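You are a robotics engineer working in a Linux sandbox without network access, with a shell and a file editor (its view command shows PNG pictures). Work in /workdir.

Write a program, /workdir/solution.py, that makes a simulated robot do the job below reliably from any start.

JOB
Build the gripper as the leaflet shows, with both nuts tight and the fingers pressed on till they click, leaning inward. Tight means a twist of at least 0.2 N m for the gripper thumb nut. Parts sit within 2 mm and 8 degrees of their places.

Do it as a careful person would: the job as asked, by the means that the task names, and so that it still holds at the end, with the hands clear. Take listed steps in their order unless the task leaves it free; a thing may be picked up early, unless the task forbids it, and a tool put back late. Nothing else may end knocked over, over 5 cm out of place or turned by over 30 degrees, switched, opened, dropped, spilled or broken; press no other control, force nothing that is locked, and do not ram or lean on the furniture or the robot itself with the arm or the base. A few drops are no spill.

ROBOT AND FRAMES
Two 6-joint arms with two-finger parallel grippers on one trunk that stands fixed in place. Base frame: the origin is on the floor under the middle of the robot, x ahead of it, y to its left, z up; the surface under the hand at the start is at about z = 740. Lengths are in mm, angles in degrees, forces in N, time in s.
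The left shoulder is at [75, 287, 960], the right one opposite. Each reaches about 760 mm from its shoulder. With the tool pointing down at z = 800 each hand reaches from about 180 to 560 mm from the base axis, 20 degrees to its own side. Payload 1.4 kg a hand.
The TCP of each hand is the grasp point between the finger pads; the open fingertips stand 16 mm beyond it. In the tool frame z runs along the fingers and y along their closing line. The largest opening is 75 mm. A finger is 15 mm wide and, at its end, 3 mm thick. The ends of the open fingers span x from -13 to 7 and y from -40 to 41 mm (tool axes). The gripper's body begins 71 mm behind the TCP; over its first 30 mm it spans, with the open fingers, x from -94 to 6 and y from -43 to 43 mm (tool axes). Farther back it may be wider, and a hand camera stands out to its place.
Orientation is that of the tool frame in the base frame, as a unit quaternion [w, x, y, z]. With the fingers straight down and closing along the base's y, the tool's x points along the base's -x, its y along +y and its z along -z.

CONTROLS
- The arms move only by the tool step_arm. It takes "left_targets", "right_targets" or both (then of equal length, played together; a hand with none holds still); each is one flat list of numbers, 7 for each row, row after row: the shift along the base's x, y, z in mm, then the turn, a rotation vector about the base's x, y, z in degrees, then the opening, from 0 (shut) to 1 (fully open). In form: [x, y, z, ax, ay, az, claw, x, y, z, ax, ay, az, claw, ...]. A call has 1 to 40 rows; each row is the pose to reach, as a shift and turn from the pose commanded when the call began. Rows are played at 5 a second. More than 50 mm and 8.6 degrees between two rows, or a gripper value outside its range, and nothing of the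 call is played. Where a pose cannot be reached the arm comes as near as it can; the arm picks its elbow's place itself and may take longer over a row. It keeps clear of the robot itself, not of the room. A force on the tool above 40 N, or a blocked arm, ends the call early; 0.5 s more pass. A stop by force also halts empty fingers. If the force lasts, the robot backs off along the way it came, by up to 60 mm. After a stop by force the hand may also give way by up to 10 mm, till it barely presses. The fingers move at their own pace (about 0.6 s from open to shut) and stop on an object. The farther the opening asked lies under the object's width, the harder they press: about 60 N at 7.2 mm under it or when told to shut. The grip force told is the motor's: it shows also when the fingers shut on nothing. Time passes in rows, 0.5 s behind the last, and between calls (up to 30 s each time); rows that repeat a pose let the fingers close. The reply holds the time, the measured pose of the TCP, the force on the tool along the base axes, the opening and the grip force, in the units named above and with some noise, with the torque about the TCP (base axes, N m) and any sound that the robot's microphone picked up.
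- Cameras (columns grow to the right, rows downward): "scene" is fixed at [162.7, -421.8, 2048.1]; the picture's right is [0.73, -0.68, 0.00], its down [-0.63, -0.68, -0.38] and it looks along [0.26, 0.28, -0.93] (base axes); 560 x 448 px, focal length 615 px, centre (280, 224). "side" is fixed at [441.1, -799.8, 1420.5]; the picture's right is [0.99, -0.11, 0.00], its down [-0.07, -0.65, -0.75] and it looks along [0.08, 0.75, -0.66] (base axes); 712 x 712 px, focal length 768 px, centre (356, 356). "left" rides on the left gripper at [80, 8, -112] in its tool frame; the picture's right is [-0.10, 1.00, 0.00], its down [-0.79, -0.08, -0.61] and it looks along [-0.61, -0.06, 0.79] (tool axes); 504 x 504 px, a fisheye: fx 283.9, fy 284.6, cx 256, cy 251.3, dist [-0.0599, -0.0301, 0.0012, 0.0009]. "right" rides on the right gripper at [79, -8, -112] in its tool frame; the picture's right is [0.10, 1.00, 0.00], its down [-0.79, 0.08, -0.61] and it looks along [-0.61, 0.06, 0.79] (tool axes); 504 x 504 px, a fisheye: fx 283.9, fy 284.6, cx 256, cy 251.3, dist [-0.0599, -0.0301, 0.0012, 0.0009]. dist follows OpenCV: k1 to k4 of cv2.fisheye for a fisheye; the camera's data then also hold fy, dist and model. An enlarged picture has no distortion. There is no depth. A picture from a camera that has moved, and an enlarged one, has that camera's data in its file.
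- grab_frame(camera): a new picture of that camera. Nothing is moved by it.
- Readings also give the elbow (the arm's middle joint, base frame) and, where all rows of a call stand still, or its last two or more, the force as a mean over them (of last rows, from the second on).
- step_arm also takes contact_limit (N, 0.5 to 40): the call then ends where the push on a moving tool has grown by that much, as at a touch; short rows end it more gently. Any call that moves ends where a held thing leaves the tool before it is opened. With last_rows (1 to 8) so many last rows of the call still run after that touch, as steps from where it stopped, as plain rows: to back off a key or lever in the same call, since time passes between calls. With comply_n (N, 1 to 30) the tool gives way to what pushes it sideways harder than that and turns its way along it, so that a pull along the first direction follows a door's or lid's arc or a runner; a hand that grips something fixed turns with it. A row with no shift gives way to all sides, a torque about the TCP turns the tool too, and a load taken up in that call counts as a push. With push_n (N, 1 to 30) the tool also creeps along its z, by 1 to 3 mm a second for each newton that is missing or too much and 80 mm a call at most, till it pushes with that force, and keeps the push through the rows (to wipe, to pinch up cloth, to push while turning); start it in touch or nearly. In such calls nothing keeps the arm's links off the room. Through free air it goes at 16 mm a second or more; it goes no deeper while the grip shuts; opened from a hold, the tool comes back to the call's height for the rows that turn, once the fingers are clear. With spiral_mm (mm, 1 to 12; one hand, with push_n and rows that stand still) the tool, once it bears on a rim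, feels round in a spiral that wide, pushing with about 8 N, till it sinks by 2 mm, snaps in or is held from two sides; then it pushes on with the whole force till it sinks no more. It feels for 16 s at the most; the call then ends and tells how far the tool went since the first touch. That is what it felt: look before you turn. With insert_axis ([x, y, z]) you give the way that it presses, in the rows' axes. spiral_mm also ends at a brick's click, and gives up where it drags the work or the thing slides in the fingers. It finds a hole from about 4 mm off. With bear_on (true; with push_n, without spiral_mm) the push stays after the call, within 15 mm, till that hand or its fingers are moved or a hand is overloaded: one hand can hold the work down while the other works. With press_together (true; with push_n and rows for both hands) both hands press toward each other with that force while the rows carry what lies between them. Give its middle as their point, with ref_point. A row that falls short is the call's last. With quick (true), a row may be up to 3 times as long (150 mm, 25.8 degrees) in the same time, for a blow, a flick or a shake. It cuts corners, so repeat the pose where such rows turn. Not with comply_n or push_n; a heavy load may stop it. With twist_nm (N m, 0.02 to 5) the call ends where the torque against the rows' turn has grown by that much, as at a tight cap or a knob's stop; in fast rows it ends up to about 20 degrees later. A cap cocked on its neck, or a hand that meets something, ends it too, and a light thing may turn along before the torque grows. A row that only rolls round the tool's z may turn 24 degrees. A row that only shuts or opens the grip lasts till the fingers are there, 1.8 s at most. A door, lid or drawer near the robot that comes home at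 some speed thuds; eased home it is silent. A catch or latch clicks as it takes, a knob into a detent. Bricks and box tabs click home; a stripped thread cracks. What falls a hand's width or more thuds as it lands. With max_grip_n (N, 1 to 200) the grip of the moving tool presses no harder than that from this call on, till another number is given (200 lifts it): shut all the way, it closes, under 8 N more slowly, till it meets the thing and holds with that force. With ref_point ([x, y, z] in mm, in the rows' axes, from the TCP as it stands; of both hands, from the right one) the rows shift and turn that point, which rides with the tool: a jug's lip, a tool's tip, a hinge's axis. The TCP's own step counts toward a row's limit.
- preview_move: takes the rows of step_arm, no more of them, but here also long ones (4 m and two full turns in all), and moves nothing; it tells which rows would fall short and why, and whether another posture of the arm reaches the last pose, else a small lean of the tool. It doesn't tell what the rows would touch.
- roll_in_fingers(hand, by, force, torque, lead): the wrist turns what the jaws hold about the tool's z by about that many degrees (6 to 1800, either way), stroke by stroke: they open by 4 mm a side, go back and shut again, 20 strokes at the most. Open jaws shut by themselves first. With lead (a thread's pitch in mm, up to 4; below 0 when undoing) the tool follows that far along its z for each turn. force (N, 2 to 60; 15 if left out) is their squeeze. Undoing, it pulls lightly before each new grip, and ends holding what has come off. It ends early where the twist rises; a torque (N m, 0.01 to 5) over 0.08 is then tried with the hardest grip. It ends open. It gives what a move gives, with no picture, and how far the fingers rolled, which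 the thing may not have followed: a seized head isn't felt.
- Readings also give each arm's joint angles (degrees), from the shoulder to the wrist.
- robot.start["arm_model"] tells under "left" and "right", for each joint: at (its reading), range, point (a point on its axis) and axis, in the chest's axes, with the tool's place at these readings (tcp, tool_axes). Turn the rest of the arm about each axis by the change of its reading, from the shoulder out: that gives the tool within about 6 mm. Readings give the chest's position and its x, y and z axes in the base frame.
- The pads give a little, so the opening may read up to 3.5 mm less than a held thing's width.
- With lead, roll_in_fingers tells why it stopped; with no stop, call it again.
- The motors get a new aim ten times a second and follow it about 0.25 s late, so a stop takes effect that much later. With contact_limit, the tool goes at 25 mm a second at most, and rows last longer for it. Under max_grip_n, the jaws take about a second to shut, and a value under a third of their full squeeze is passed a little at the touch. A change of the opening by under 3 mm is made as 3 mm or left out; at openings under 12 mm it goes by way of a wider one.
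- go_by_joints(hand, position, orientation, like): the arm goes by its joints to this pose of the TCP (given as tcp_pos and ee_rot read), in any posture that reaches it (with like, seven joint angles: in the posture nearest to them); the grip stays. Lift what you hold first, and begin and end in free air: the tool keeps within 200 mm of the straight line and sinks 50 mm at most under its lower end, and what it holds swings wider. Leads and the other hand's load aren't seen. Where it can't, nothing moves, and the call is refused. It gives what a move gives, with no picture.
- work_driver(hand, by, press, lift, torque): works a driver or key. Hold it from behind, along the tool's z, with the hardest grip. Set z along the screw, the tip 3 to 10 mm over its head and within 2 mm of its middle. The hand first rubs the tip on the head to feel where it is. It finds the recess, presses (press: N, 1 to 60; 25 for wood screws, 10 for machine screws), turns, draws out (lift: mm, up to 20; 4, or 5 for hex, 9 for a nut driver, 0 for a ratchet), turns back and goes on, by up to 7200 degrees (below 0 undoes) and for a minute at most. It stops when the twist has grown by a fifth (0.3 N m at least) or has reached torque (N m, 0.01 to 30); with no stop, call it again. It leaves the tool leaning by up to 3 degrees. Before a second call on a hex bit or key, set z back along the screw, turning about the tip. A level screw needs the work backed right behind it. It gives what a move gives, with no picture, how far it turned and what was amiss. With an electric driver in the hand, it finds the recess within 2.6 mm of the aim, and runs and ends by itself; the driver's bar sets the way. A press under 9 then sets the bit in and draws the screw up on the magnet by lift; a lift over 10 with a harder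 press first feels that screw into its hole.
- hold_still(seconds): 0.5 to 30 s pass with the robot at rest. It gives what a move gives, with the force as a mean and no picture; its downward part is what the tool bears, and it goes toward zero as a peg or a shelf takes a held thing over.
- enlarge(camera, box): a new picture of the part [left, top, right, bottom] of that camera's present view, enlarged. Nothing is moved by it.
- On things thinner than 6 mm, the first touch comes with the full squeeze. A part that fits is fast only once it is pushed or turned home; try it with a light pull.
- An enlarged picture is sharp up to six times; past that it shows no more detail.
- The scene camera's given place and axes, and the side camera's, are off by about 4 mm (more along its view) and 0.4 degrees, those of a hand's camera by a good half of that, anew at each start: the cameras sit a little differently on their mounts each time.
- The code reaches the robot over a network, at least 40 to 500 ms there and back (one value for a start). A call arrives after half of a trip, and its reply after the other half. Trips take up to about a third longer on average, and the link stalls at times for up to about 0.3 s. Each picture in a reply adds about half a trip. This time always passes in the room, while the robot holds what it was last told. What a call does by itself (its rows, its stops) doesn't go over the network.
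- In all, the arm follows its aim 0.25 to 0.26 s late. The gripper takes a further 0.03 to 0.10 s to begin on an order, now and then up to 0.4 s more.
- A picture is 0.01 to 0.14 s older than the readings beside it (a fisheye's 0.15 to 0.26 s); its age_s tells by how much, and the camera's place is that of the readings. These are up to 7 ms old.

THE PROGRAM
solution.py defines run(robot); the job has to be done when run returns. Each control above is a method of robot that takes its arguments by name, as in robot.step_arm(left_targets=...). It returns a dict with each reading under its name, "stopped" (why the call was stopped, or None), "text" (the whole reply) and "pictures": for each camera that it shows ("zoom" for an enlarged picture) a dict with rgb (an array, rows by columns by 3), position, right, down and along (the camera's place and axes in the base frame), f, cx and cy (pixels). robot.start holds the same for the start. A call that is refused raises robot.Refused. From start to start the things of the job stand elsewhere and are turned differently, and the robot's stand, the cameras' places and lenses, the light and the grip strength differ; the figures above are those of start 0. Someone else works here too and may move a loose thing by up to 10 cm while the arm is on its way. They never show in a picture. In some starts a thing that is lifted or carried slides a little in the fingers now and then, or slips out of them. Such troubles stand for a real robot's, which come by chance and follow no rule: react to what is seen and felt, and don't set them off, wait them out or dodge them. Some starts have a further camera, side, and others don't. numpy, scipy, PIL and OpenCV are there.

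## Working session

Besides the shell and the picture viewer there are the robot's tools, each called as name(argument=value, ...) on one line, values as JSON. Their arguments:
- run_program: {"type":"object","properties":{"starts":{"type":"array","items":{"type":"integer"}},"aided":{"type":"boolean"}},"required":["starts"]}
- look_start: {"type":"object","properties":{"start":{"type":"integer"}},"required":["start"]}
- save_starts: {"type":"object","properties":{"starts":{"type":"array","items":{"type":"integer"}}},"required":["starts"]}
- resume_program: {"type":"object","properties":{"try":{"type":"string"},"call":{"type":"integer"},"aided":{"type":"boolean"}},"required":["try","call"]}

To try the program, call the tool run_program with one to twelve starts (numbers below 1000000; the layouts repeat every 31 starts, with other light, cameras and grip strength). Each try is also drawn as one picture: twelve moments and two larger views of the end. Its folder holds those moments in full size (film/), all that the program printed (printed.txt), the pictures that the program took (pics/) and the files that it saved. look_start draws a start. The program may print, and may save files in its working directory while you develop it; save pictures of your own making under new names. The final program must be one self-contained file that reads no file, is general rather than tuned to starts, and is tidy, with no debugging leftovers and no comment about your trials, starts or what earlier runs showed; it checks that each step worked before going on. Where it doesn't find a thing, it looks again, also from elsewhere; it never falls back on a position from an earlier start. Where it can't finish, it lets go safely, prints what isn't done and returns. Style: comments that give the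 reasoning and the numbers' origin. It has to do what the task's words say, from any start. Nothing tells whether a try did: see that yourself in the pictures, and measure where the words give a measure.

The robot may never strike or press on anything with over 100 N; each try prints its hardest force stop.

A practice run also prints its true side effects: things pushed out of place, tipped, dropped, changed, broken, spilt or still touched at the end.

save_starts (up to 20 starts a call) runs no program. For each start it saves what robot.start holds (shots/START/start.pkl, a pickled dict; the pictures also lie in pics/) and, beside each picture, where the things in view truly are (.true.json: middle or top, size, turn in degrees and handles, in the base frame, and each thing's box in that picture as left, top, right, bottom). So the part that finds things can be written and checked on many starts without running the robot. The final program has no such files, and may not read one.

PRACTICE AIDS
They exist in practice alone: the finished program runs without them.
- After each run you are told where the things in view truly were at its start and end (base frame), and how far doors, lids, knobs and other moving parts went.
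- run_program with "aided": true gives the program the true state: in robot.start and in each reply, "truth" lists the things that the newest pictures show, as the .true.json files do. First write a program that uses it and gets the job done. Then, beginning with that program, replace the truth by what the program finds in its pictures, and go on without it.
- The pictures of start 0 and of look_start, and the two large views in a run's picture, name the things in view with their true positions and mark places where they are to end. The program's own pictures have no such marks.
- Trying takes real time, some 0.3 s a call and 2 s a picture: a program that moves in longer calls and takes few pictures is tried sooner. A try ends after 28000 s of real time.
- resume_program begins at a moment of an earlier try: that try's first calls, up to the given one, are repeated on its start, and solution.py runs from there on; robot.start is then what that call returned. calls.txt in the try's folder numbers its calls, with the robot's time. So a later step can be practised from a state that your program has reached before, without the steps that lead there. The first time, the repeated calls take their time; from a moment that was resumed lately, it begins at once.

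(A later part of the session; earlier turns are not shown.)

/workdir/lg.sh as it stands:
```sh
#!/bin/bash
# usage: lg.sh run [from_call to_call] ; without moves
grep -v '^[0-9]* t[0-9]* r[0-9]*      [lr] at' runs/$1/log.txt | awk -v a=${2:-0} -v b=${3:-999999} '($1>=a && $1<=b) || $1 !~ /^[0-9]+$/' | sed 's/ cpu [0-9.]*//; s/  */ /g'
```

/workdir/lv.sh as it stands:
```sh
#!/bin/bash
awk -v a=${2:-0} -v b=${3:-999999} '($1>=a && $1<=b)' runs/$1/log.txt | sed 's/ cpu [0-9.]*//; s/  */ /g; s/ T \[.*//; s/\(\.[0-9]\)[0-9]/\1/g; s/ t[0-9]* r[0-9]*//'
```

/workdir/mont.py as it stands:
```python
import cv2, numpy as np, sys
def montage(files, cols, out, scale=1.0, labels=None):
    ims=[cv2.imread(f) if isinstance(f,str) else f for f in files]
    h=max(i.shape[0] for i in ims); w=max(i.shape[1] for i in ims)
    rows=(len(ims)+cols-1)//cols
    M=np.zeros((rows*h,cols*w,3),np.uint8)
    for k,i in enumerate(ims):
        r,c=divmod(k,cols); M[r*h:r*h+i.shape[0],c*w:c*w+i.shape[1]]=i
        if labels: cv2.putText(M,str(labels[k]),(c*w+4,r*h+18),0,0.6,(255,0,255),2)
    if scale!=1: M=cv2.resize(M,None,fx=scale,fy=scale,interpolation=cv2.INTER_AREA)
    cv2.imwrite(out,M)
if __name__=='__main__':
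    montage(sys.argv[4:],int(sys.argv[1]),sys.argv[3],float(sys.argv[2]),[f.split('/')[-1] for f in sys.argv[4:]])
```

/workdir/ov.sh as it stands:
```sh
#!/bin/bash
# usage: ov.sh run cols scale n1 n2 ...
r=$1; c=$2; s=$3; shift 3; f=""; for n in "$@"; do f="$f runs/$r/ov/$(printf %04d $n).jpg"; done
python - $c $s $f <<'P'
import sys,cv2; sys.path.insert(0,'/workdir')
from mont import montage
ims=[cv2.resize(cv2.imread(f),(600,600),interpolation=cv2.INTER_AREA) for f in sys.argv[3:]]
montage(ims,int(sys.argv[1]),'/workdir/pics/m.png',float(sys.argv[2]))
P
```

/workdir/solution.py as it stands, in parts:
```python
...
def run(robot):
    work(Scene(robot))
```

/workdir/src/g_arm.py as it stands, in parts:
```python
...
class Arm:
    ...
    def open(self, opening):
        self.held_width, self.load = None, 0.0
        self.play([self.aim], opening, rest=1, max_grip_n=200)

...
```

```bash
cd /workdir; ./lv.sh 025_start994 0 16 | cut -c1-260; ./lv.sh 025_start994 368 393 | cut -c1-200
```

```text
0 CHECKPOINT 0 step 0 finding the parts
2 TEXT the left forearm leant on something, up to 31 N
2 TEXT stops so far: 1
2 STOP stopped in row 5 (left hand): the arm was blocked; the commanded pose is now the measured one
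2 l at [327.1 504.6 1030.1] moved [71.7 37.7 32.0 3.4 -4.9 -1.4] aim+ [71.7 37.7 32.0] lead [0.0 0.0 0.0] w 75.1 F [2.6 2.2 2.0]
2 TROUBLE the left arm was stopped: stopped in row 5 (left hand): the arm was blocked; the commanded pose is now the measured one
2 CHECKPOINT 2 trouble
3 TEXT stops so far: 1
3 l at [327.1 504.6 1030.1] moved [0.0 0.0 -0.0 -0.0 0.0 0.0] aim+ [0.0 0.0 0.0] lead [-0.0 -0.0 0.0] w 75.1 F [2.3 0.5 0.7]
4 TEXT stops so far: 1
4 l at [327.0 504.3 1030.6] moved [-0.1 -0.3 0.5 -0.0 0.0 0.0] aim+ [-0.0 -0.3 3.9] lead [0.0 0.0 3.5] w 75.1 F [-3.2 -1.9 -3.4]
5 TEXT stops so far: 1
5 l at [333.1 508.4 1041.6] moved [6.1 4.0 10.9 1.3 -2.0 0.0] aim+ [-0.0 -0.4 8.4] lead [-6.1 -4.4 0.9] w 75.1 F [-4.6 -3.1 -4.4]
6 TEXT stops so far: 1
6 l at [333.3 508.0 1041.5] moved [0.1 -0.3 -0.0 0.0 0.0 0.0] aim+ [-6.0 -4.4 -1.1] lead [-12.4 -8.4 -0.1] w 75.1 F [-1.2 -0.6 -1.8]
7 TEXT stops so far: 1
7 r at [269.1 -455.6 1021.3] moved [0.2 0.0 0.0 -0.0 -0.0 0.0] aim+ [0.0 0.0 0.0] lead [-0.2 -0.0 -0.0] w 75.1 F [-0.7 -0.4 0.5]
8 TEXT stops so far: 1
8 r at [268.5 -454.9 1023.3] moved [-0.6 0.7 2.0 0.0 0.1 0.0] aim+ [0.0 0.0 4.0] lead [0.4 -0.7 1.9] w 75.1 F [-1.2 1.1 -3.5]
9 TEXT stops so far: 1
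9 r at [269.6 -456.1 1032.1] moved [1.1 -1.2 8.8 -0.3 -0.4 -0.0] aim+ [0.7 -0.6 6.9] lead [-0.0 -0.1 0.0] w 75.1 F [-4.2 1.8 -3.0]
10 TEXT stops so far: 1
10 r at [270.4 -455.9 1031.7] moved [0.7 0.1 -0.4 -0.0 -0.0 0.0] aim+ [0.4 0.0 -1.0] lead [-0.2 -0.2 -0.5] w 75.1 F [-1.7 1.1 -1.7]
11 TEXT left hand out of reach, approached as far as the arm can: row 20 (row 20: the arm would meet the robot's body; short by 9.0 mm and 1.0 degrees)
11 TEXT stops so far: 1
11 l at [178.1 357.8 939.7] moved [-155.2 -150.1 -101.8 5.5 2.8 16.1] aim+ [-142.8 -141.6 -101.7] lead [0.0 0.0 0.0] w 75.1 F [-0.7 -0.8 -0.5]
11 TROUBLE2 the left arm doesn't reach there
13 TEXT stops so far: 1
13 l at [265.8 393.3 988.3] moved [87.6 35.5 48.5 -12.4 0.7 9.9] aim+ [90.8 38.1 50.2] lead [3.2 2.6 1.6] w 75.1 F [-1.6 -1.8 -1.8]
14 TEXT stops so far: 1
14 r at [209.2 -474.4 989.0] moved [-61.1 -18.5 -42.6 1.2 0.8 -48.4] aim+ [-60.8 -18.8 -41.1] lead [0.0 -0.5 0.9] w 75.1 F [3.1 -2.4 1.9]
16 m1 tray +0 q 0.7 n 453 d [2.5 -0.0 -5.6 0.0 0.3 0.1] sd [0.3 0.2 1.0] sw 0.0%
368 m67 spacer +0 q 0.6 n 34 d [-0.2 -0.5 0.4 -0.0 -0.0 -0.0] sd [0.2 0.5 1.0] sw 0.6%
368 BUILT spacer True [-0.2 -0.4 0.1 -0.0 -0.0 0.0] False
368 CHECKPOINT 368 step 4 frame 1
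368 PLAN frame left cost 10.8 width 58.0 goal 1 tilt 10.7 10.8
369 TEXT stops so far: 1
369 l at [597.7 202.1 809.3] moved [288.2 266.0 -18.9 6.9 -14.6 -164.3] aim+ [307.1 284.7 -35.1] lead [4.5 1.8 -5.3] w 74.4 F [-8.7 1.5 0.1]
370 m68 frame +0 q 0.8 n 325 d [4.2 -0.7 -0.0 -0.1 -0.4 -0.1] sd [0.1 0.1 0.2] sw -0.4%
371 TEXT stops so far: 1
371 l at [601.0 204.1 798.8] moved [7.2 1.3 -10.1 -0.0 -0.5 0.5] aim+ [4.8 2.1 -8.1] lead [1.6 2.4 -2.8] w 74.4 F [-14.7 0.8 0.6]
372 TEXT stops so far: 1
372 l at [602.1 205.3 791.7] moved [1.0 1.2 -7.0 -0.1 0.2 0.1] aim+ [1.2 1.3 -7.7] lead [1.7 2.4 -3.2] w 74.4 F [-14.3 0.4 -0.5]
373 TEXT stops so far: 1
373 l at [604.6 205.3 789.8] moved [2.5 0.0 -1.8 -0.0 -0.3 0.0] aim+ [0.6 0.5 -4.0] lead [-0.1 3.0 -5.5] w 74.4 F [-10.2 0.2 0.3]
374 TEXT stops so far: 1
374 l at [604.0 205.6 787.6] moved [-0.6 0.3 -2.2 0.0 0.4 0.0] aim+ [-0.7 0.5 -3.1] lead [0.6 3.1 -6.1] w 74.4 F [-12.3 -0.2 -0.4]
375 TEXT stops so far: 1
375 l at [604.2 205.7 787.1] moved [0.2 0.1 -0.4 0.0 0.0 0.0] aim+ [-0.3 0.3 -1.9] lead [0.0 3.4 -7.6] w 74.4 F [-6.0 0.5 1.5]
376 TEXT stops so far: 1
376 l at [600.8 205.9 775.4] moved [-3.4 0.2 -11.7 -0.1 1.1 0.5] aim+ [-0.5 0.2 -1.7] lead [2.7 3.3 3.2] w 74.4 F [5.4 -0.9 -0.4]
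377 TEXT stops so far: 1
377 l at [604.4 206.1 780.7] moved [3.6 0.2 5.3 0.0 -0.8 -0.0] aim+ [1.8 0.1 0.0] lead [-0.1 3.4 -5.7] w 74.4 F [0.3 -0.4 -0.4]
378 m69 frame +0 q 0.8 n 354 d [3.9 0.0 0.3 0.1 -0.0 0.0] sd [0.1 0.1 0.2] sw -0.5%
379 TEXT stops so far: 1
379 l at [601.6 205.9 776.4] moved [0.3 0.1 -4.8 0.0 0.1 0.1] aim+ [1.7 -0.0 -5.3] lead [0.8 3.3 -4.1] w 74.4 F [-12.9 -0.1 1.0]
380 TEXT stops so far: 1
380 l at [603.3 205.8 774.7] moved [1.7 -0.0 -1.6 0.0 -0.2 -0.0] aim+ [1.4 -0.1 -2.9] lead [0.4 3.0 -5.3] w 74.4 F [-16.2 0.7 0.7]
381 TEXT stops so far: 1
381 l at [605.7 205.6 774.7] moved [2.3 -0.2 -0.0 -0.0 -0.4 -0.0] aim+ [0.4 -0.0 -2.1] lead [-0.7 3.3 -7.2] w 74.4 F [-15.5 1.0 1.8]
382 TEXT stops so far: 1
382 l at [603.8 205.5 767.2] moved [-1.8 -0.1 -7.4 -0.0 0.6 0.0] aim+ [-0.9 0.0 -2.0] lead [0.5 3.9 -1.3] w 74.4 F [6.1 1.0 2.4]
383 m70 frame +0 q 0.8 n 335 d [2.7 -0.3 1.7 0.0 -0.0 0.0] sd [0.1 0.1 0.1] sw -0.6%
384 TEXT stops so far: 1
384 l at [606.4 206.1 772.4] moved [5.6 0.6 7.2 0.2 -1.2 0.1] aim+ [1.9 -0.1 -0.0] lead [-2.3 4.1 -9.5] w 74.4 F [-14.2 0.9 1.7]
385 TEXT stops so far: 1
385 l at [606.6 205.8 774.3] moved [0.1 -0.2 1.8 -0.0 0.0 -0.0] aim+ [-1.4 -0.4 -2.5] lead [-3.7 2.4 -12.7] w 74.4 F [-5.3 -0.1 0.4]
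386 TEXT stops so far: 1
386 l at [603.7 206.2 767.8] moved [-2.9 0.3 -6.4 0.0 1.0 0.2] aim+ [-1.5 -0.3 -3.4] lead [-2.0 2.5 -8.9] w 74.4 F [5.2 -0.5 0.9]
387 TEXT stops so far: 1
387 l at [603.4 206.3 767.5] moved [-0.3 0.0 -0.2 0.0 0.0 0.0] aim+ [0.2 -0.5 -0.0] lead [-1.4 2.1 -8.2] w 74.4 F [6.7 0.3 1.1]
388 TEXT stops so far: 1
388 l at [603.4 206.4 766.6] moved [0.0 0.1 -0.9 -0.0 -0.0 0.0] aim+ [0.4 -0.6 -0.0] lead [-1.4 2.5 -7.1] w 74.4 F [-11.4 0.7 1.1]
389 TEXT stops so far: 1
389 l at [603.0 206.6 766.0] moved [-0.4 0.2 -0.6 0.0 0.1 0.1] aim+ [0.3 -0.6 -0.0] lead [-0.6 2.7 -7.0] w 74.4 F [-16.4 1.3 1.6]
390 TEXT stops so far: 2, the hardest at 40 N
390 STOP stopped in row 1 (left hand): the force on the tool passed its limit at 40 N (the readings are from after the stop); the commanded pose is now the measured one
390 l at [598.1 206.3 758.7] moved [-4.9 -0.3 -7.2 -0.0 1.3 0.0] aim+ [-6.1 -1.4 -2.1] lead [0.0 0.0 0.0] w 74.4 F [3.7 -0.6 -0.8]
390 TROUBLE the left arm was stopped: stopped in row 1 (left hand): the force on the tool passed its limit at 40 N (the readings are from after the stop); the commanded pose is now the measured one
390 CHECKPOINT 390 trouble
391 TEXT stops so far: 2, the hardest at 40 N
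391 l at [603.1 206.0 764.5] moved [5.0 -0.3 5.8 -0.0 -1.1 0.0] aim+ [0.0 0.0 0.0] lead [-8.0 0.4 -10.1] w 74.4 F [13.5 -0.5 1.0]
392 TEXT stops so far: 2, the hardest at 40 N
392 l at [602.9 205.9 765.5] moved [-0.2 -0.0 0.9 0.0 0.0 -0.0] aim+ [-0.3 -0.0 4.0] lead [-7.9 0.1 -6.4] w 74.4 F [11.5 -0.5 -0.3]
393 TEXT stops so far: 2, the hardest at 40 N
393 l at [600.3 206.1 767.3] moved [-2.5 0.2 1.8 0.0 0.4 -0.0] aim+ [-0.5 -0.0 8.1] lead [-3.8 -0.0 0.4] w 74.4 F [1.4 0.3 -1.1]
```

```bash
cd /workdir; ./lg.sh 025_start992 1054 1405 | grep -v "stops so far" | cut -c1-150 | grep -E "touched|PLAN|BUILT|TROUBLE|CHECK|cover \+0 held" | head -70
```

```text
1054 t1240 r1923 BUILT slider True [0.13 -0.04 0.03 -0.06 -0.13 -0.04] False
1054 t1240 r1923 CHECKPOINT 1054 step 8 cover 1
1054 t1240 r1925 PLAN cover right cost 11.23 width 58.00 goal 0 tilt 7.01 6.84
1081 t1281 r1974 m216 cover +0 held q 0.75 n 281 d [0.26 0.12 -1.30 0.05 2.89 0.07] sd [0.11 0.15 0.22] sw -0.0%
1081 t1281 r1974 CHECKPOINT 1081 held cover
1084 t1289 r1988 m220 cover +0 held q 0.79 n 281 d [0.05 0.01 -0.02 0.02 0.28 0.04] sd [0.08 0.10 0.16] sw 0.0%
1089 t1296 r1997 m221 cover +0 held q 0.75 n 281 d [0.01 -0.04 -0.04 0.05 0.12 -0.01] sd [0.07 0.09 0.13] sw 0.0%
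1098 t1304 r2009 m223 cover +0 held q 0.75 n 279 d [0.02 0.00 -0.01 0.01 0.15 -0.00] sd [0.06 0.07 0.11] sw 0.2%
1110 t1316 r2037 m225 cover +0 held q 0.77 n 279 d [0.04 0.06 -0.07 0.16 0.10 0.00] sd [0.08 0.14 0.21] sw 0.5%
1110 t1316 r2037 touched cover [-0.11 0.76 22.09 -0.38 0.28 -0.41]
1119 t1328 r2077 m227 cover +0 held q 0.74 n 273 d [0.02 -0.01 0.11 -0.56 0.11 -0.00] sd [0.08 0.14 0.21] sw 0.5%
1119 t1328 r2077 touched cover [1.04 1.98 20.80 -0.48 -0.58 -0.49]
1127 t1338 r2111 m229 cover +0 held q 0.76 n 276 d [0.00 0.03 -0.03 -0.20 0.15 -0.02] sd [0.08 0.14 0.21] sw 0.5%
1127 t1338 r2111 touched cover [0.69 1.73 20.80 -0.52 -0.42 0.18]
1135 t1348 r2147 m231 cover +0 held q 0.77 n 283 d [-0.00 0.01 0.08 -0.80 0.07 -0.12] sd [0.08 0.14 0.21] sw 0.6%
1135 t1348 r2147 touched cover [-0.09 1.69 20.14 -0.42 -0.47 0.43]
1144 t1359 r2180 m233 cover +0 held q 0.77 n 280 d [-0.00 -0.03 0.14 -0.52 -0.03 -0.05] sd [0.08 0.14 0.20] sw 0.6%
1144 t1359 r2180 touched cover [0.30 1.09 20.24 -0.43 -0.53 0.82]
1152 t1368 r2197 m238 cover +0 held q 0.78 n 294 d [0.00 0.03 0.03 0.00 -0.08 0.01] sd [0.07 0.10 0.15] sw 0.6%
1157 t1374 r2206 m239 cover +0 held q 0.77 n 294 d [-0.01 -0.00 -0.02 0.01 -0.03 0.02] sd [0.06 0.08 0.12] sw 0.6%
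1166 t1383 r2224 m241 cover +0 held q 0.75 n 294 d [-0.00 0.00 -0.01 0.00 -0.02 -0.01] sd [0.05 0.07 0.11] sw 0.5%
1179 t1396 r2270 m243 cover +0 held q 0.75 n 210 d [0.01 -0.08 0.00 -0.00 0.21 -0.04] sd [0.07 0.13 0.20] sw 0.5%
1179 t1396 r2270 touched cover [0.22 -0.88 7.83 -0.51 0.13 -0.30]
1186 t1405 r2307 m245 cover +0 held q 0.73 n 205 d [0.01 -0.07 0.05 0.11 0.23 0.07] sd [0.08 0.13 0.20] sw 0.6%
1186 t1405 r2307 touched cover [0.48 -0.90 8.19 -0.52 0.32 -0.49]
1193 t1414 r2338 m247 cover +0 held q 0.76 n 200 d [0.01 0.00 0.05 0.13 0.23 0.01] sd [0.08 0.13 0.20] sw 0.6%
1193 t1414 r2338 touched cover [0.54 -0.82 7.93 -0.32 0.38 -0.53]
1200 t1423 r2364 m249 cover +0 held q 0.74 n 207 d [0.02 -0.09 0.09 -0.04 0.16 -0.01] sd [0.08 0.13 0.20] sw 0.5%
1200 t1423 r2364 touched cover [0.26 -0.70 8.18 -0.46 0.65 -0.40]
1207 t1432 r2391 m251 cover +0 held q 0.74 n 211 d [0.02 0.05 0.02 0.10 0.08 0.03] sd [0.08 0.13 0.20] sw 0.5%
1207 t1432 r2391 touched cover [0.48 -0.94 8.20 -0.48 0.78 -0.48]
1216 t1442 r2415 m256 cover +0 held q 0.78 n 295 d [0.00 0.09 -0.08 0.03 -0.19 0.00] sd [0.07 0.10 0.15] sw 0.5%
1222 t1449 r2423 m257 cover +0 held q 0.77 n 294 d [0.00 0.01 -0.06 0.02 -0.12 0.00] sd [0.06 0.08 0.12] sw 0.5%
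1232 t1459 r2434 m259 cover +0 held q 0.76 n 294 d [0.00 0.01 -0.02 0.01 -0.07 -0.01] sd [0.05 0.07 0.11] sw 0.5%
1243 t1470 r2462 m261 cover +0 held q 0.76 n 294 d [0.01 0.07 -0.01 0.05 -0.14 -0.04] sd [0.07 0.14 0.21] sw 0.6%
1243 t1470 r2462 touched cover [-2.24 1.71 20.78 -0.27 -0.04 -0.01]
1252 t1481 r2491 m263 cover +0 held q 0.75 n 290 d [-0.03 -0.04 0.11 -1.14 -0.08 -0.11] sd [0.08 0.14 0.20] sw 0.5%
1252 t1481 r2492 touched cover [0.31 2.51 20.42 -0.13 -0.60 0.32]
1261 t1492 r2519 m265 cover +0 held q 0.75 n 276 d [-0.03 -0.01 0.16 -1.02 -0.08 -0.12] sd [0.08 0.14 0.20] sw 0.5%
1261 t1492 r2519 touched cover [0.49 1.89 20.24 -0.15 -0.88 0.23]
1270 t1503 r2544 m267 cover +0 held q 0.76 n 276 d [-0.02 -0.03 0.12 -0.84 -0.06 -0.09] sd [0.08 0.14 0.20] sw 0.5%
1270 t1503 r2544 touched cover [0.99 1.02 20.06 -0.19 -0.56 -0.06]
1279 t1514 r2570 m269 cover +0 held q 0.74 n 211 d [-0.06 0.01 0.28 -1.11 -0.18 -0.05] sd [0.08 0.14 0.19] sw 0.5%
1279 t1514 r2570 touched cover [0.64 -1.14 8.25 -1.29 0.73 -0.65]
1285 t1521 r2583 TROUBLE the cover doesn't go in
1285 t1521 r2583 CHECKPOINT 1285 trouble
1326 t1568 r2631 PLAN cover right cost 1.03 width 58.00 goal 0 tilt 0.01 0.70
1349 t1601 r2655 m284 cover +0 held q 0.73 n 298 d [-0.11 -0.50 -0.07 -0.11 0.41 -0.67] sd [0.11 0.14 0.22] sw -0.6%
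1349 t1601 r2655 CHECKPOINT 1349 held cover
1352 t1608 r2663 m288 cover +0 held q 0.80 n 297 d [0.01 -0.05 -0.03 0.04 0.19 0.02] sd [0.08 0.10 0.16] sw -0.6%
1358 t1615 r2670 m289 cover +0 held q 0.77 n 283 d [0.00 -0.04 -0.03 0.02 -0.03 -0.01] sd [0.07 0.08 0.13] sw -0.6%
1367 t1624 r2680 m291 cover +0 held q 0.78 n 266 d [0.00 -0.03 -0.01 -0.00 0.00 0.00] sd [0.06 0.07 0.11] sw -0.7%
1374 t1631 r2694 m293 cover +0 held q 0.76 n 260 d [0.00 -0.08 -0.05 0.08 -0.07 0.01] sd [0.08 0.14 0.21] sw -0.7%
1374 t1631 r2694 touched cover [-1.06 0.80 19.21 -0.30 0.20 -0.13]
1396 t1655 r2754 m295 cover +0 held q 0.77 n 179 d [0.00 -0.32 0.33 -2.37 -0.12 0.12] sd [0.08 0.13 0.20] sw -0.7%
1396 t1655 r2754 touched cover [0.72 -0.01 3.19 -2.58 -0.76 -0.07]
1405 t1664 r2766 BUILT cover True [-0.05 -0.05 0.03 -0.20 0.02 -0.12] False
1405 t1664 r2766 CHECKPOINT 1405 step 9 nut 1
1405 t1664 r2767 PLAN nut right cost 0.06 width 25.30 goal 0 tilt 0.01 0.32
```

```bash
cd /workdir; ./lv.sh 025_start992 1089 1120 | grep -v "stops so far" | cut -c1-150;  ./lv.sh 025_start992 1166 1181 | grep -v "stops so far" | cut -c1-150; ./ov.sh 025_start992 3 0.9 223 224 225 243 244 295
```

```text
1089 m221 cover +0 held q 0.7 n 281 d [0.0 -0.0 -0.0 0.0 0.1 -0.0] sd [0.0 0.0 0.1] sw 0.0%
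1089 m222 body +7 q 0.5 n 161 d [1.3 0.7 -0.6 0.1 -0.1 0.1] sd [0.1 0.1 0.3] sw -0.4%
1090 r at [320.7 -4.6 849.9] moved [1.6 1.1 -6.5 -0.0 -0.0 -0.1] aim+ [0.7 1.1 -6.5] lead [3.7 -0.9 -1.7] w 57.8 F [-3.9 -2.8 -0.4]
1091 r at [321.6 -3.4 846.8] moved [0.9 1.1 -3.1 0.1 -0.0 -0.0] aim+ [-0.2 0.4 -3.2] lead [2.7 -1.7 -1.9] w 57.8 F [-0.1 0.2 0.0]
1092 r at [322.3 -4.8 843.1] moved [0.6 -1.3 -3.6 -0.0 -0.3 0.0] aim+ [-0.7 -0.2 -1.6] lead [2.1 -1.7 -0.2] w 57.8 F [0.8 2.7 1.5]
1093 r at [321.4 -4.6 843.0] moved [-0.8 0.1 -0.1 -0.0 0.0 0.0] aim+ [-1.2 0.5 0.0] lead [1.8 -1.3 -0.0] w 57.8 F [0.3 1.3 -0.4]
1094 r at [321.2 -4.5 842.9] moved [-0.2 0.1 -0.0 0.0 0.0 0.0] aim+ [-0.6 0.4 0.0] lead [1.4 -1.0 0.0] w 57.8 F [0.1 0.2 -0.9]
1095 r at [321.2 -4.5 842.9] moved [0.0 0.0 -0.0 0.0 -0.0 0.0] aim+ [-0.5 0.4 0.0] lead [0.8 -0.5 0.0] w 57.8 F [0.5 0.1 -0.2]
1096 r at [320.8 -4.3 842.9] moved [-0.3 0.1 -0.0 -0.0 0.0 0.0] aim+ [-0.5 0.4 0.0] lead [0.6 -0.3 0.1] w 57.8 F [-0.3 -0.9 -0.3]
1097 r at [320.5 -3.9 842.9] moved [-0.3 0.3 0.0 0.0 -0.0 0.0] aim+ [-0.3 0.2 0.0] lead [0.7 -0.4 0.0] w 57.8 F [0.8 0.1 -1.1]
1098 m223 cover +0 held q 0.7 n 279 d [0.0 0.0 -0.0 0.0 0.1 -0.0] sd [0.0 0.0 0.1] sw 0.2%
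1098 m224 body +7 q 0.5 n 124 d [-0.1 1.3 -0.3 0.1 -0.1 0.2] sd [0.1 0.1 0.2] sw -0.4%
1099 r at [320.9 -5.3 842.8] moved [0.6 -0.6 -0.3 0.0 -0.0 -0.1] aim+ [-0.0 0.6 -0.5] lead [0.6 0.2 -0.2] w 57.8 F [0.3 0.1 -0.8]
1100 r at [320.7 -5.2 842.9] moved [-0.1 0.1 0.0 0.0 0.0 0.0] aim+ [-0.4 1.0 0.0] lead [0.5 1.1 -0.2] w 57.8 F [-0.7 -2.3 -0.7]
1101 r at [320.3 -4.4 842.6] moved [-0.4 0.8 -0.2 -0.0 0.0 0.1] aim+ [-0.3 0.9 0.0] lead [0.7 1.4 0.3] w 57.8 F [-2.1 -3.2 -1.0]
1102 r at [319.5 -3.9 842.5] moved [-0.8 0.4 -0.1 -0.0 0.0 0.0] aim+ [-0.0 0.4 -0.1] lead [1.5 1.4 0.1] w 57.8 F [-1.6 -4.2 -0.8]
1103 r at [319.5 -3.9 842.6] moved [0.0 0.0 0.1 -0.0 0.0 0.0] aim+ [0.4 0.1 0.0] lead [2.0 1.6 0.1] w 57.8 F [-2.1 -3.4 -0.6]
1104 r at [319.5 -3.6 842.1] moved [0.0 0.3 -0.4 0.0 -0.0 0.0] aim+ [0.4 0.1 -1.4] lead [2.0 1.8 -0.8] w 57.8 F [-1.2 -3.3 -0.2]
1105 r at [319.6 -2.1 842.4] moved [0.1 1.4 0.2 0.1 -0.1 0.1] aim+ [0.4 -0.0 -1.5] lead [1.2 1.7 -2.4] w 57.8 F [0.0 0.4 1.0]
1106 r at [319.9 -2.4 842.2] moved [0.2 -0.3 -0.1 -0.0 -0.0 -0.0] aim+ [0.3 -0.9 -1.5] lead [1.9 0.7 -3.7] w 57.8 F [0.2 -0.7 1.7]
1107 r at [319.9 -2.4 842.2] moved [-0.0 0.0 0.0 -0.0 -0.0 0.0] aim+ [0.1 -0.7 -1.5] lead [1.7 0.3 -5.2] w 57.8 F [1.7 2.1 3.0]
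1108 r at [319.2 -2.3 841.9] moved [-0.6 0.1 -0.2 -0.0 0.0 0.0] aim+ [0.2 -0.7 -1.5] lead [1.3 0.2 -6.6] w 57.8 F [1.4 4.3 4.2]
1109 r at [319.2 -2.3 841.9] moved [-0.0 0.0 -0.0 -0.0 0.0 0.0] aim+ [0.6 -0.8 -1.5] lead [2.0 -0.5 -8.0] w 57.8 F [0.4 4.9 4.5]
1110 m225 cover +0 held q 0.7 n 279 d [0.0 0.0 -0.0 0.1 0.1 0.0] sd [0.0 0.1 0.2] sw 0.5%
1110 m226 body +7 q 0.5 n 111 d [-0.0 0.0 -0.2 0.1 0.1 0.4] sd [0.1 0.1 0.2] sw -0.4%
1110 touched cover [-0.1 0.7 22.0 -0.3 0.2 -0.4]
1111 r at [322.8 -3.7 841.3] moved [2.5 -0.9 -0.8 0.2 -0.9 -0.4] aim+ [-0.0 -0.0 0.0] lead [-0.1 -0.8 -8.2] w 57.8 F [0.2 0.7 2.6]
1112 r at [322.6 -3.9 841.6] moved [-0.1 -0.1 0.3 -0.0 0.0 0.0] aim+ [0.0 -0.0 4.7] lead [-0.1 -0.6 -3.7] w 57.8 F [-1.6 -2.0 0.9]
1113 r at [323.0 -4.0 841.4] moved [0.4 -0.1 -0.2 0.0 -0.0 -0.0] aim+ [-1.4 0.1 -1.5] lead [-1.2 -0.8 -5.0] w 57.8 F [-0.9 -0.1 2.1]
1114 r at [323.2 -3.9 841.4] moved [0.2 0.1 -0.0 0.0 -0.0 -0.0] aim+ [-1.6 0.2 -1.5] lead [-2.5 -1.2 -6.4] w 57.8 F [1.5 3.6 4.4]
1115 r at [322.7 -3.5 841.3] moved [-0.5 0.3 -0.0 -0.0 0.0 0.1] aim+ [-1.7 0.1 -1.5] lead [-3.7 -1.4 -7.7] w 57.8 F [-0.2 -1.1 3.4]
1116 r at [322.0 -2.9 841.3] moved [-0.7 0.6 -0.0 -0.0 -0.0 0.1] aim+ [-1.4 -0.1 -1.5] lead [-4.5 -2.1 -9.3] w 57.8 F [4.7 7.2 5.3]
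1117 r at [321.8 -3.0 840.9] moved [-0.2 -0.0 -0.3 0.2 -0.1 0.0] aim+ [-1.0 -0.4 -1.5] lead [-5.5 -2.4 -10.6] w 57.8 F [1.9 5.0 5.3]
1118 r at [321.7 -3.0 840.8] moved [-0.0 -0.0 -0.0 -0.0 0.0 -0.0] aim+ [-0.8 -0.4 -1.4] lead [-6.1 -3.0 -12.0] w 57.8 F [2.8 4.5 6.0]
1119 m227 cover +0 held q 0.7 n 273 d [0.0 -0.0 0.1 -0.5 0.1 -0.0] sd [0.0 0.1 0.2] sw 0.5%
1119 m228 body +7 q 0.5 n 110 d [-0.4 -0.6 0.1 -0.0 -0.0 0.0] sd [0.1 0.1 0.2] sw -0.4%
1119 touched cover [1.0 1.9 20.8 -0.4 -0.5 -0.4]
1120 r at [321.1 -3.3 840.8] moved [0.2 -1.1 0.0 0.1 -0.2 0.1] aim+ [0.0 0.0 0.0] lead [-5.5 -2.5 -12.0] w 57.8 F [1.2 1.8 4.8]
1166 m241 cover +0 held q 0.7 n 294 d [-0.0 0.0 -0.0 0.0 -0.0 -0.0] sd [0.0 0.0 0.1] sw 0.5%
1166 m242 body +7 q 0.5 n 124 d [0.2 0.9 0.9 0.0 -0.0 0.0] sd [0.1 0.1 0.1] sw -0.4%
1167 r at [320.4 -6.2 839.2] moved [0.8 -0.7 -0.5 -0.0 -0.1 -0.1] aim+ [0.1 0.1 -1.5] lead [0.0 2.7 -0.0] w 57.8 F [-1.7 -2.9 -0.3]
1168 r at [320.4 -6.1 838.8] moved [0.0 0.1 -0.4 0.0 0.0 0.0] aim+ [-0.4 0.6 -1.4] lead [-0.3 3.2 -1.0] w 57.8 F [-1.2 -3.2 -0.5]
1169 r at [320.2 -5.9 838.4] moved [-0.2 0.1 -0.4 -0.2 -0.1 0.1] aim+ [-0.4 0.5 -1.4] lead [-0.4 3.6 -2.0] w 57.8 F [0.1 -1.8 -0.3]
1170 r at [320.2 -5.7 837.9] moved [-0.0 0.2 -0.5 -0.1 -0.1 0.0] aim+ [-0.3 0.4 -1.5] lead [-0.6 3.8 -3.0] w 57.8 F [0.8 -0.4 0.1]
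1171 r at [320.0 -5.8 836.7] moved [-0.1 -0.0 -1.1 -0.0 0.0 0.0] aim+ [-0.2 0.3 -1.4] lead [-0.7 4.2 -3.4] w 57.8 F [1.5 -0.7 0.6]
1172 r at [320.0 -6.0 832.6] moved [-0.0 -0.2 -4.1 -0.0 0.0 -0.0] aim+ [-0.0 0.0 -3.5] lead [-0.8 4.3 -2.8] w 57.8 F [1.6 -0.5 1.1]
1173 r at [320.0 -6.2 829.4] moved [0.0 -0.1 -3.2 -0.2 0.0 -0.0] aim+ [-0.0 0.0 -3.5] lead [-0.8 4.5 -3.0] w 57.8 F [1.3 -0.1 1.2]
1174 r at [319.8 -6.2 829.0] moved [-0.1 -0.0 -0.3 0.0 0.0 -0.0] aim+ [-0.0 0.0 -3.5] lead [-0.7 4.5 -6.1] w 57.8 F [1.6 -0.2 3.0]
1175 r at [319.7 -6.2 827.9] moved [-0.1 -0.0 -1.1 0.0 -0.0 -0.0] aim+ [-0.0 0.0 -3.4] lead [-0.5 4.6 -8.5] w 57.8 F [1.4 -0.2 4.0]
1176 r at [319.7 -6.2 827.6] moved [-0.0 -0.0 -0.2 -0.0 -0.0 0.0] aim+ [-0.0 0.0 -2.9] lead [-0.5 4.6 -11.2] w 57.8 F [2.4 -0.1 5.5]
1177 r at [319.7 -6.2 827.5] moved [0.0 0.0 -0.1 0.0 -0.0 -0.0] aim+ [-0.0 0.0 -2.8] lead [-0.6 4.6 -13.9] w 57.8 F [1.7 0.7 7.1]
1178 r at [319.7 -6.0 827.3] moved [-0.0 0.1 -0.1 0.0 -0.0 0.0] aim+ [-0.0 -0.0 -2.7] lead [-0.8 4.6 -16.5] w 57.8 F [1.2 1.3 8.5]
1179 m243 cover +0 held q 0.7 n 210 d [0.0 -0.0 0.0 -0.0 0.2 -0.0] sd [0.0 0.1 0.2] sw 0.5%
1179 m244 body +7 q 0.5 n 106 d [-1.1 0.0 -0.7 -0.1 -0.0 0.1] sd [0.1 0.1 0.1] sw -0.4%
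1179 touched cover [0.2 -0.8 7.8 -0.5 0.1 -0.3]
1180 r at [320.4 -5.8 828.2] moved [1.1 -0.2 0.5 -0.1 -0.3 -0.2] aim+ [0.0 0.0 0.0] lead [-0.8 4.4 -16.6] w 57.8 F [2.7 3.4 8.6]
1181 r at [320.1 -5.9 828.5] moved [-0.2 -0.1 0.3 -0.0 0.0 0.0] aim+ [0.2 0.1 8.4] lead [-0.4 4.7 -8.7] w 57.8 F [1.0 0.7 5.0]
```

View /workdir/pics/m.png

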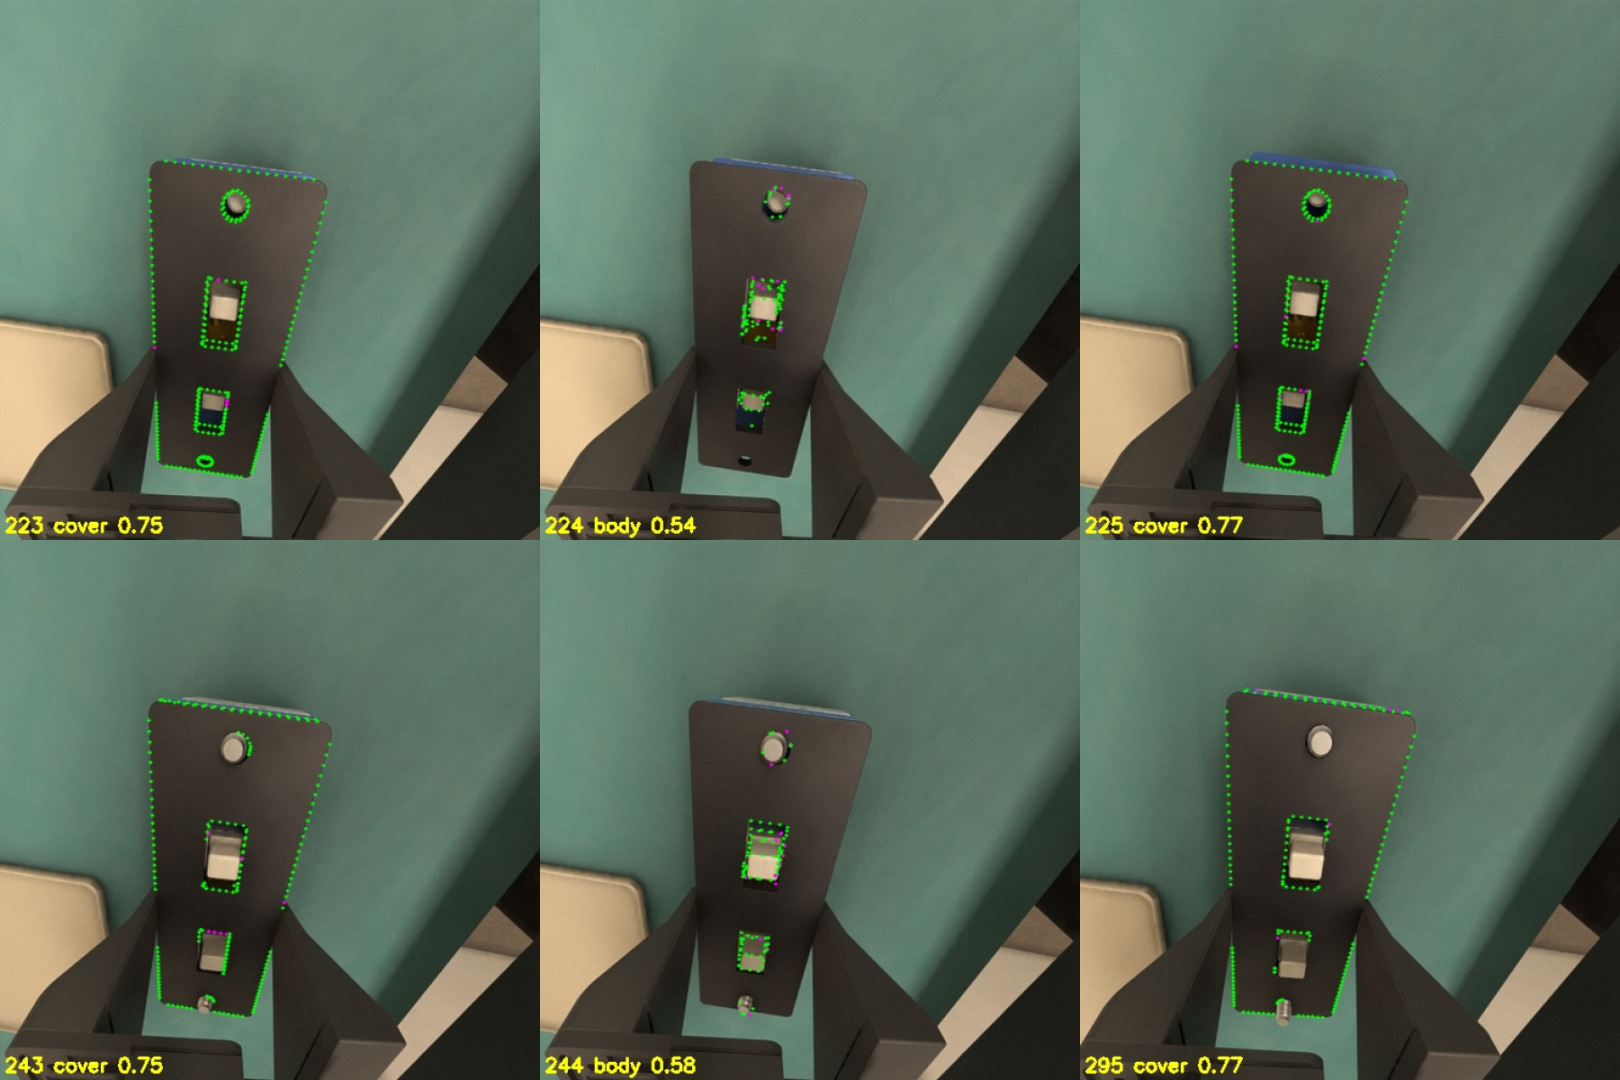

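```bash
cd /workdir; for s in 993 994 995 992; do echo == $s; grep -E "touched|BUILT|CENTRE|NUT END" runs/025_start$s/log.txt | sed 's/ t[0-9]* r[0-9]*//; s/\(\.[0-9]\)[0-9]/\1/g; s/touched //' | awk -v s=$s 's!=992 || ($2!="servo" && $2!="cover")' | cut -c1-110 | paste - - | column -t -s $'\t'; done
```

```text
== 993
== 994
== 995
== 992bash: column: command not found
bash: column: command not found
bash: column: command not found
bash: column: command not found
```

```bash
cd /workdir; cat > tl.sh <<'E'
#!/bin/bash
# usage: tl.sh run... ; insertion history
for r in "$@"; do echo == $r; python - runs/$r/log.txt <<'P'
import sys,re
out=''
for l in open(sys.argv[1]):
    w=l.split()
    if len(w)<5: continue
    v=[float(x) for x in re.findall(r'-?\d+\.\d+',l)]
    if w[3]=='touched':
        if not out: out='%s %s'%(w[0],w[4])
        out+=' (%.1f %.1f %.1f)'%tuple(v[:3])
    elif w[3]=='BUILT': print(out,'=>',w[5][0],'[%.1f %.1f %.1f | %.1f]'%(*v[:3],v[5]),'click'*(w[-1]=='True')); out=''
    elif w[3]=='TROUBLE': print(out,'TROUBLE',w[0],' '.join(w[4:14])); out=''
    elif w[3]=='CENTRE' or w[3:5]==['NUT','END']: print(out,' '.join(w[3:])[:150]); out=''
P
done
E
chmod +x tl.sh; ./tl.sh 025_start993 025_start994 025_start995 025_start992 | cut -c1-420
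```

```text
== 025_start993
176 servo (-0.0 0.2 2.4) => T [0.2 0.1 0.0 | -0.2] 
256 spacer (0.5 0.3 0.3) => T [0.2 0.2 0.0 | -0.0] 
334 spacer (0.6 -0.3 0.1) => T [0.2 -0.1 0.1 | -0.0] 
449 frame (0.1 -0.4 35.1) (-0.4 -0.8 35.2) (-0.4 -0.8 34.2) (-0.4 -0.6 14.9) (-0.3 0.7 1.4) => T [0.1 -0.1 0.1 | 0.1] 
560 pinion (0.7 -0.5 0.0) => T [-0.0 -0.2 0.0 | 0.1] 
626 slider (2.0 0.1 9.5) (1.7 -0.1 9.4) (1.1 -0.3 9.0) (-0.1 -0.3 9.1) (-0.7 0.5 -0.2) => T [0.0 0.4 -0.1 | -0.3] 
723 slider (0.4 -0.2 -0.4) => T [0.2 0.2 -0.0 | -0.1] 
 TROUBLE 742 the right arm was stopped: stopped in row 3 (right
 TROUBLE 774 the cover isn't where it was
893 cover (-0.1 -1.3 7.4) (0.5 -1.3 1.3) => T [0.2 -0.3 -0.0 | 0.0] 
 TROUBLE 918 the nut isn't where it was
997 nut (0.5 -0.2 1.2) NUT END [1.75 0.04 -9.99] 2228.72 body [318.34 -16.47] 76.74
 TROUBLE 1132 the nut isn't where it was
 TROUBLE 1166 the nut isn't where it was
1233 nut (-2.1 -1.9 4.9) (0.3 -0.5 -0.8) NUT END [-0.03 -0.29 -8.06] 2187.95 body [317.20 -16.23] 69.52
1480 finger (-0.5 -1.1 0.4) => T [0.0 -0.6 -0.2 | -0.5] click
1609 finger (-1.4 -1.4 12.8) (-1.4 -1.1 12.9) (-1.3 -1.0 12.8) (-0.1 0.3 0.3) => T [0.1 -0.3 0.1 | 0.2] click
1712 tip (-1.6 -0.4 17.8) (-1.4 -0.5 17.9) (-1.0 -0.6 18.3) (-0.5 -0.6 17.8) (-0.1 -0.6 18.1) (-0.6 -1.2 17.9) (-0.5 -0.8 17.8) (-1.3 -3.3 18.9) (-0.8 -3.1 18.8) (-0.3 -2.5 18.8) (0.1 -0.4 -0.2) => T [-0.1 0.1 -0.0 | 0.3] 
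1977 tip (0.3 0.0 -0.4) => T [-0.3 0.2 0.0 | 0.1] 
 CENTRE -3.74 [array([ 14.37, -0.6 , 111.55]), array([-14.14, 0.06, 111.6 ])]
 CENTRE -0.61 [array([ 17.39, -0.59, 111.57]), array([-17.39, -0.02, 111.51])]
== 025_start994
 TROUBLE 2 the left arm was stopped: stopped in row 5 (left
198 servo (0.3 -0.2 1.6) => T [-0.5 0.8 -0.1 | 0.3] 
282 spacer (0.1 0.2 0.5) => T [-0.1 0.1 -0.0 | 0.1] 
359 spacer (0.1 0.1 0.3) => T [-0.2 -0.4 0.1 | 0.0] 
 TROUBLE 390 the left arm was stopped: stopped in row 1 (left
479 frame (0.1 -0.1 0.3) => T [0.1 0.2 -0.1 | -0.3] 
545 pinion (1.3 -0.9 -1.2) => T [0.1 -0.1 0.0 | -0.1] 
620 slider (0.8 0.3 0.6) => T [0.6 -0.0 0.0 | -0.1] 
680 slider (0.7 0.4 8.3) (0.5 1.6 2.6) => T [-0.2 -0.1 -0.0 | 0.4] 
811 cover (1.1 1.0 5.6) (0.8 0.6 3.1) => T [0.4 0.3 0.1 | -0.2] 
885 nut (2.2 1.5 5.5) (0.1 0.2 -0.3) NUT END [0.06 0.22 -7.66] 2181.34 body [305.94 7.57] 92.18
1080 nut (0.9 0.1 4.2) (0.4 -0.2 0.1) NUT END [-0.04 -0.09 -7.39] 2194.38 body [306.58 6.83] 90.07
 TROUBLE 1244 something is in the right hand's way
1391 finger (1.1 0.7 2.5) => T [0.0 2.1 0.4 | 0.5] click
1569 finger (0.5 0.2 0.6) => T [0.3 0.2 0.1 | 0.5] click
1637 tip (1.4 1.1 13.6) => T [0.0 -1.1 0.0 | 0.0] 
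1714 tip (0.9 -1.1 20.6) (1.4 -0.7 20.6) (1.5 -0.5 21.6) (1.5 0.8 20.6) (1.7 1.2 20.1) (0.7 -0.6 20.4) (0.8 0.1 20.1) (1.0 1.0 19.5) (1.6 1.3 19.4) (1.4 1.1 19.2) (0.9 0.5 18.9) (1.4 -1.7 20.7) (1.6 -0.7 18.9) (1.9 0.8 18.4) (2.8 -0.1 18.3) TROUBLE 1885 the tip doesn't go in
1986 tip (0.6 0.8 20.6) (0.5 4.7 1.7) => T [0.4 -1.4 -0.0 | -0.2] 
 CENTRE -1.86 [array([ 17.19, -0.6 , 112.68]), array([-15.09, -0.72, 111.67])]
 CENTRE 0.43 [array([ 19.22, -0.51, 112.62]), array([-17.64, -0.66, 111.67])]
== 025_start995
188 servo (0.1 -0.8 2.0) => T [-0.0 0.5 -0.0 | -0.2] 
276 spacer (0.3 -0.4 -0.4) => T [0.0 -0.1 0.0 | 0.1] 
 TROUBLE 361 the spacer isn't seen in the jaws
483 spacer (0.3 -0.1 0.5) => T [0.3 -0.1 0.1 | -0.0] 
613 frame (-0.0 0.1 0.2) => T [-0.0 -0.2 0.1 | 0.1] 
676 pinion (-0.4 -0.0 -0.1) => T [-0.4 0.0 -0.1 | -0.2] 
743 slider (-0.0 0.9 9.9) (-0.5 -0.4 8.5) (-0.5 -1.5 -0.2) => T [-0.3 -0.6 0.2 | -0.3] 
842 slider (0.5 2.8 5.8) (0.5 4.2 3.9) => T [-0.3 -2.2 6.7 | 1.5] 
 => T [-0.3 -1.0 8.2 | 1.1] 
929 slider (0.6 -0.9 -0.9) => T [0.1 -0.3 0.1 | -0.0] 
 TROUBLE 998 the jaws didn't get down beside the cover
 TROUBLE 1044 the jaws didn't get down beside the cover
 TROUBLE 1087 the jaws didn't get down beside the cover
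1172 cover (-0.0 0.2 6.0) (-0.2 -0.7 0.3) => T [-0.1 -0.3 -0.1 | -0.2] 
1237 nut (0.3 -0.4 0.6) NUT END [0.03 -0.04 -6.90] 2198.45 body [320.27 2.24] 91.58
1430 nut (-0.5 -0.5 -0.2) NUT END [-0.20 -0.25 -6.72] 2211.67 body [321.63 -0.01] 88.31
 TROUBLE 1595 something is in the right hand's way
 TROUBLE 1847 the finger doesn't come to lie as planned
 TROUBLE 2026 it slipped out of the fingers
 TROUBLE 2284 the finger doesn't come to lie as planned
 TROUBLE 2530 the finger doesn't come to lie as planned
 TROUBLE 2783 the finger doesn't come to lie as planned
== 025_start992
184 servo (0.2 1.1 5.2) (0.2 1.2 5.3) (0.3 1.0 5.2) (0.4 0.8 5.1) (0.5 0.8 5.4) (0.5 0.4 5.2) (0.6 0.6 5.2) (0.7 0.5 5.4) (0.7 0.6 5.3) (0.8 0.2 5.2) (0.4 0.7 5.3) (0.6 0.6 5.4) (0.6 0.5 5.2) (0.6 0.5 5.2) (0.5 0.3 5.0) TROUBLE 415 the servo doesn't go in
546 servo (0.5 -0.8 -0.3) => T [-0.1 0.0 0.0 | -0.4] 
628 spacer (0.2 0.6 1.1) => T [-0.4 -0.0 0.1 | 0.0] 
707 spacer (0.7 -0.1 0.0) => T [0.1 -0.1 0.0 | -0.1] 
822 frame (0.6 -0.8 19.1) (0.8 -0.9 14.6) (0.3 0.2 1.5) => T [-0.0 -0.1 0.1 | -0.1] 
902 pinion (0.5 -0.7 0.1) => T [0.2 -0.3 0.1 | 0.0] 
968 slider (-0.0 0.8 0.1) => T [-0.0 0.3 -0.1 | -0.1] 
1045 slider (0.6 -0.5 -0.4) => T [0.1 -0.0 0.0 | -0.0] 
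1110 cover (-0.1 0.8 22.1) (1.0 2.0 20.8) (0.7 1.7 20.8) (-0.1 1.7 20.1) (0.3 1.1 20.2) (0.2 -0.9 7.8) (0.5 -0.9 8.2) (0.5 -0.8 7.9) (0.3 -0.7 8.2) (0.5 -0.9 8.2) (-2.2 1.7 20.8) (0.3 2.5 20.4) (0.5 1.9 20.2) (1.0 1.0 20.1) (0.6 -1.1 8.2) TROUBLE 1285 the cover doesn't go in
1374 cover (-1.1 0.8 19.2) (0.7 -0.0 3.2) => T [-0.1 -0.1 0.0 | -0.1] 
1466 nut (-0.2 0.2 0.0) NUT END [-0.01 0.00 -6.92] 2184.11 body [316.87 -2.80] 89.03
1661 nut (-0.5 -0.5 -1.2) NUT END [-0.26 -0.45 -7.14] 2209.95 body [321.62 -20.46] 63.04
 TROUBLE 1785 neither hand can take the body
 TROUBLE 1803 neither hand can take the body
 TROUBLE 1822 neither hand can take the body
 TROUBLE 1841 neither hand can take the body
 TROUBLE 1860 neither hand can take the body
 TROUBLE 1879 neither hand can take the body
```

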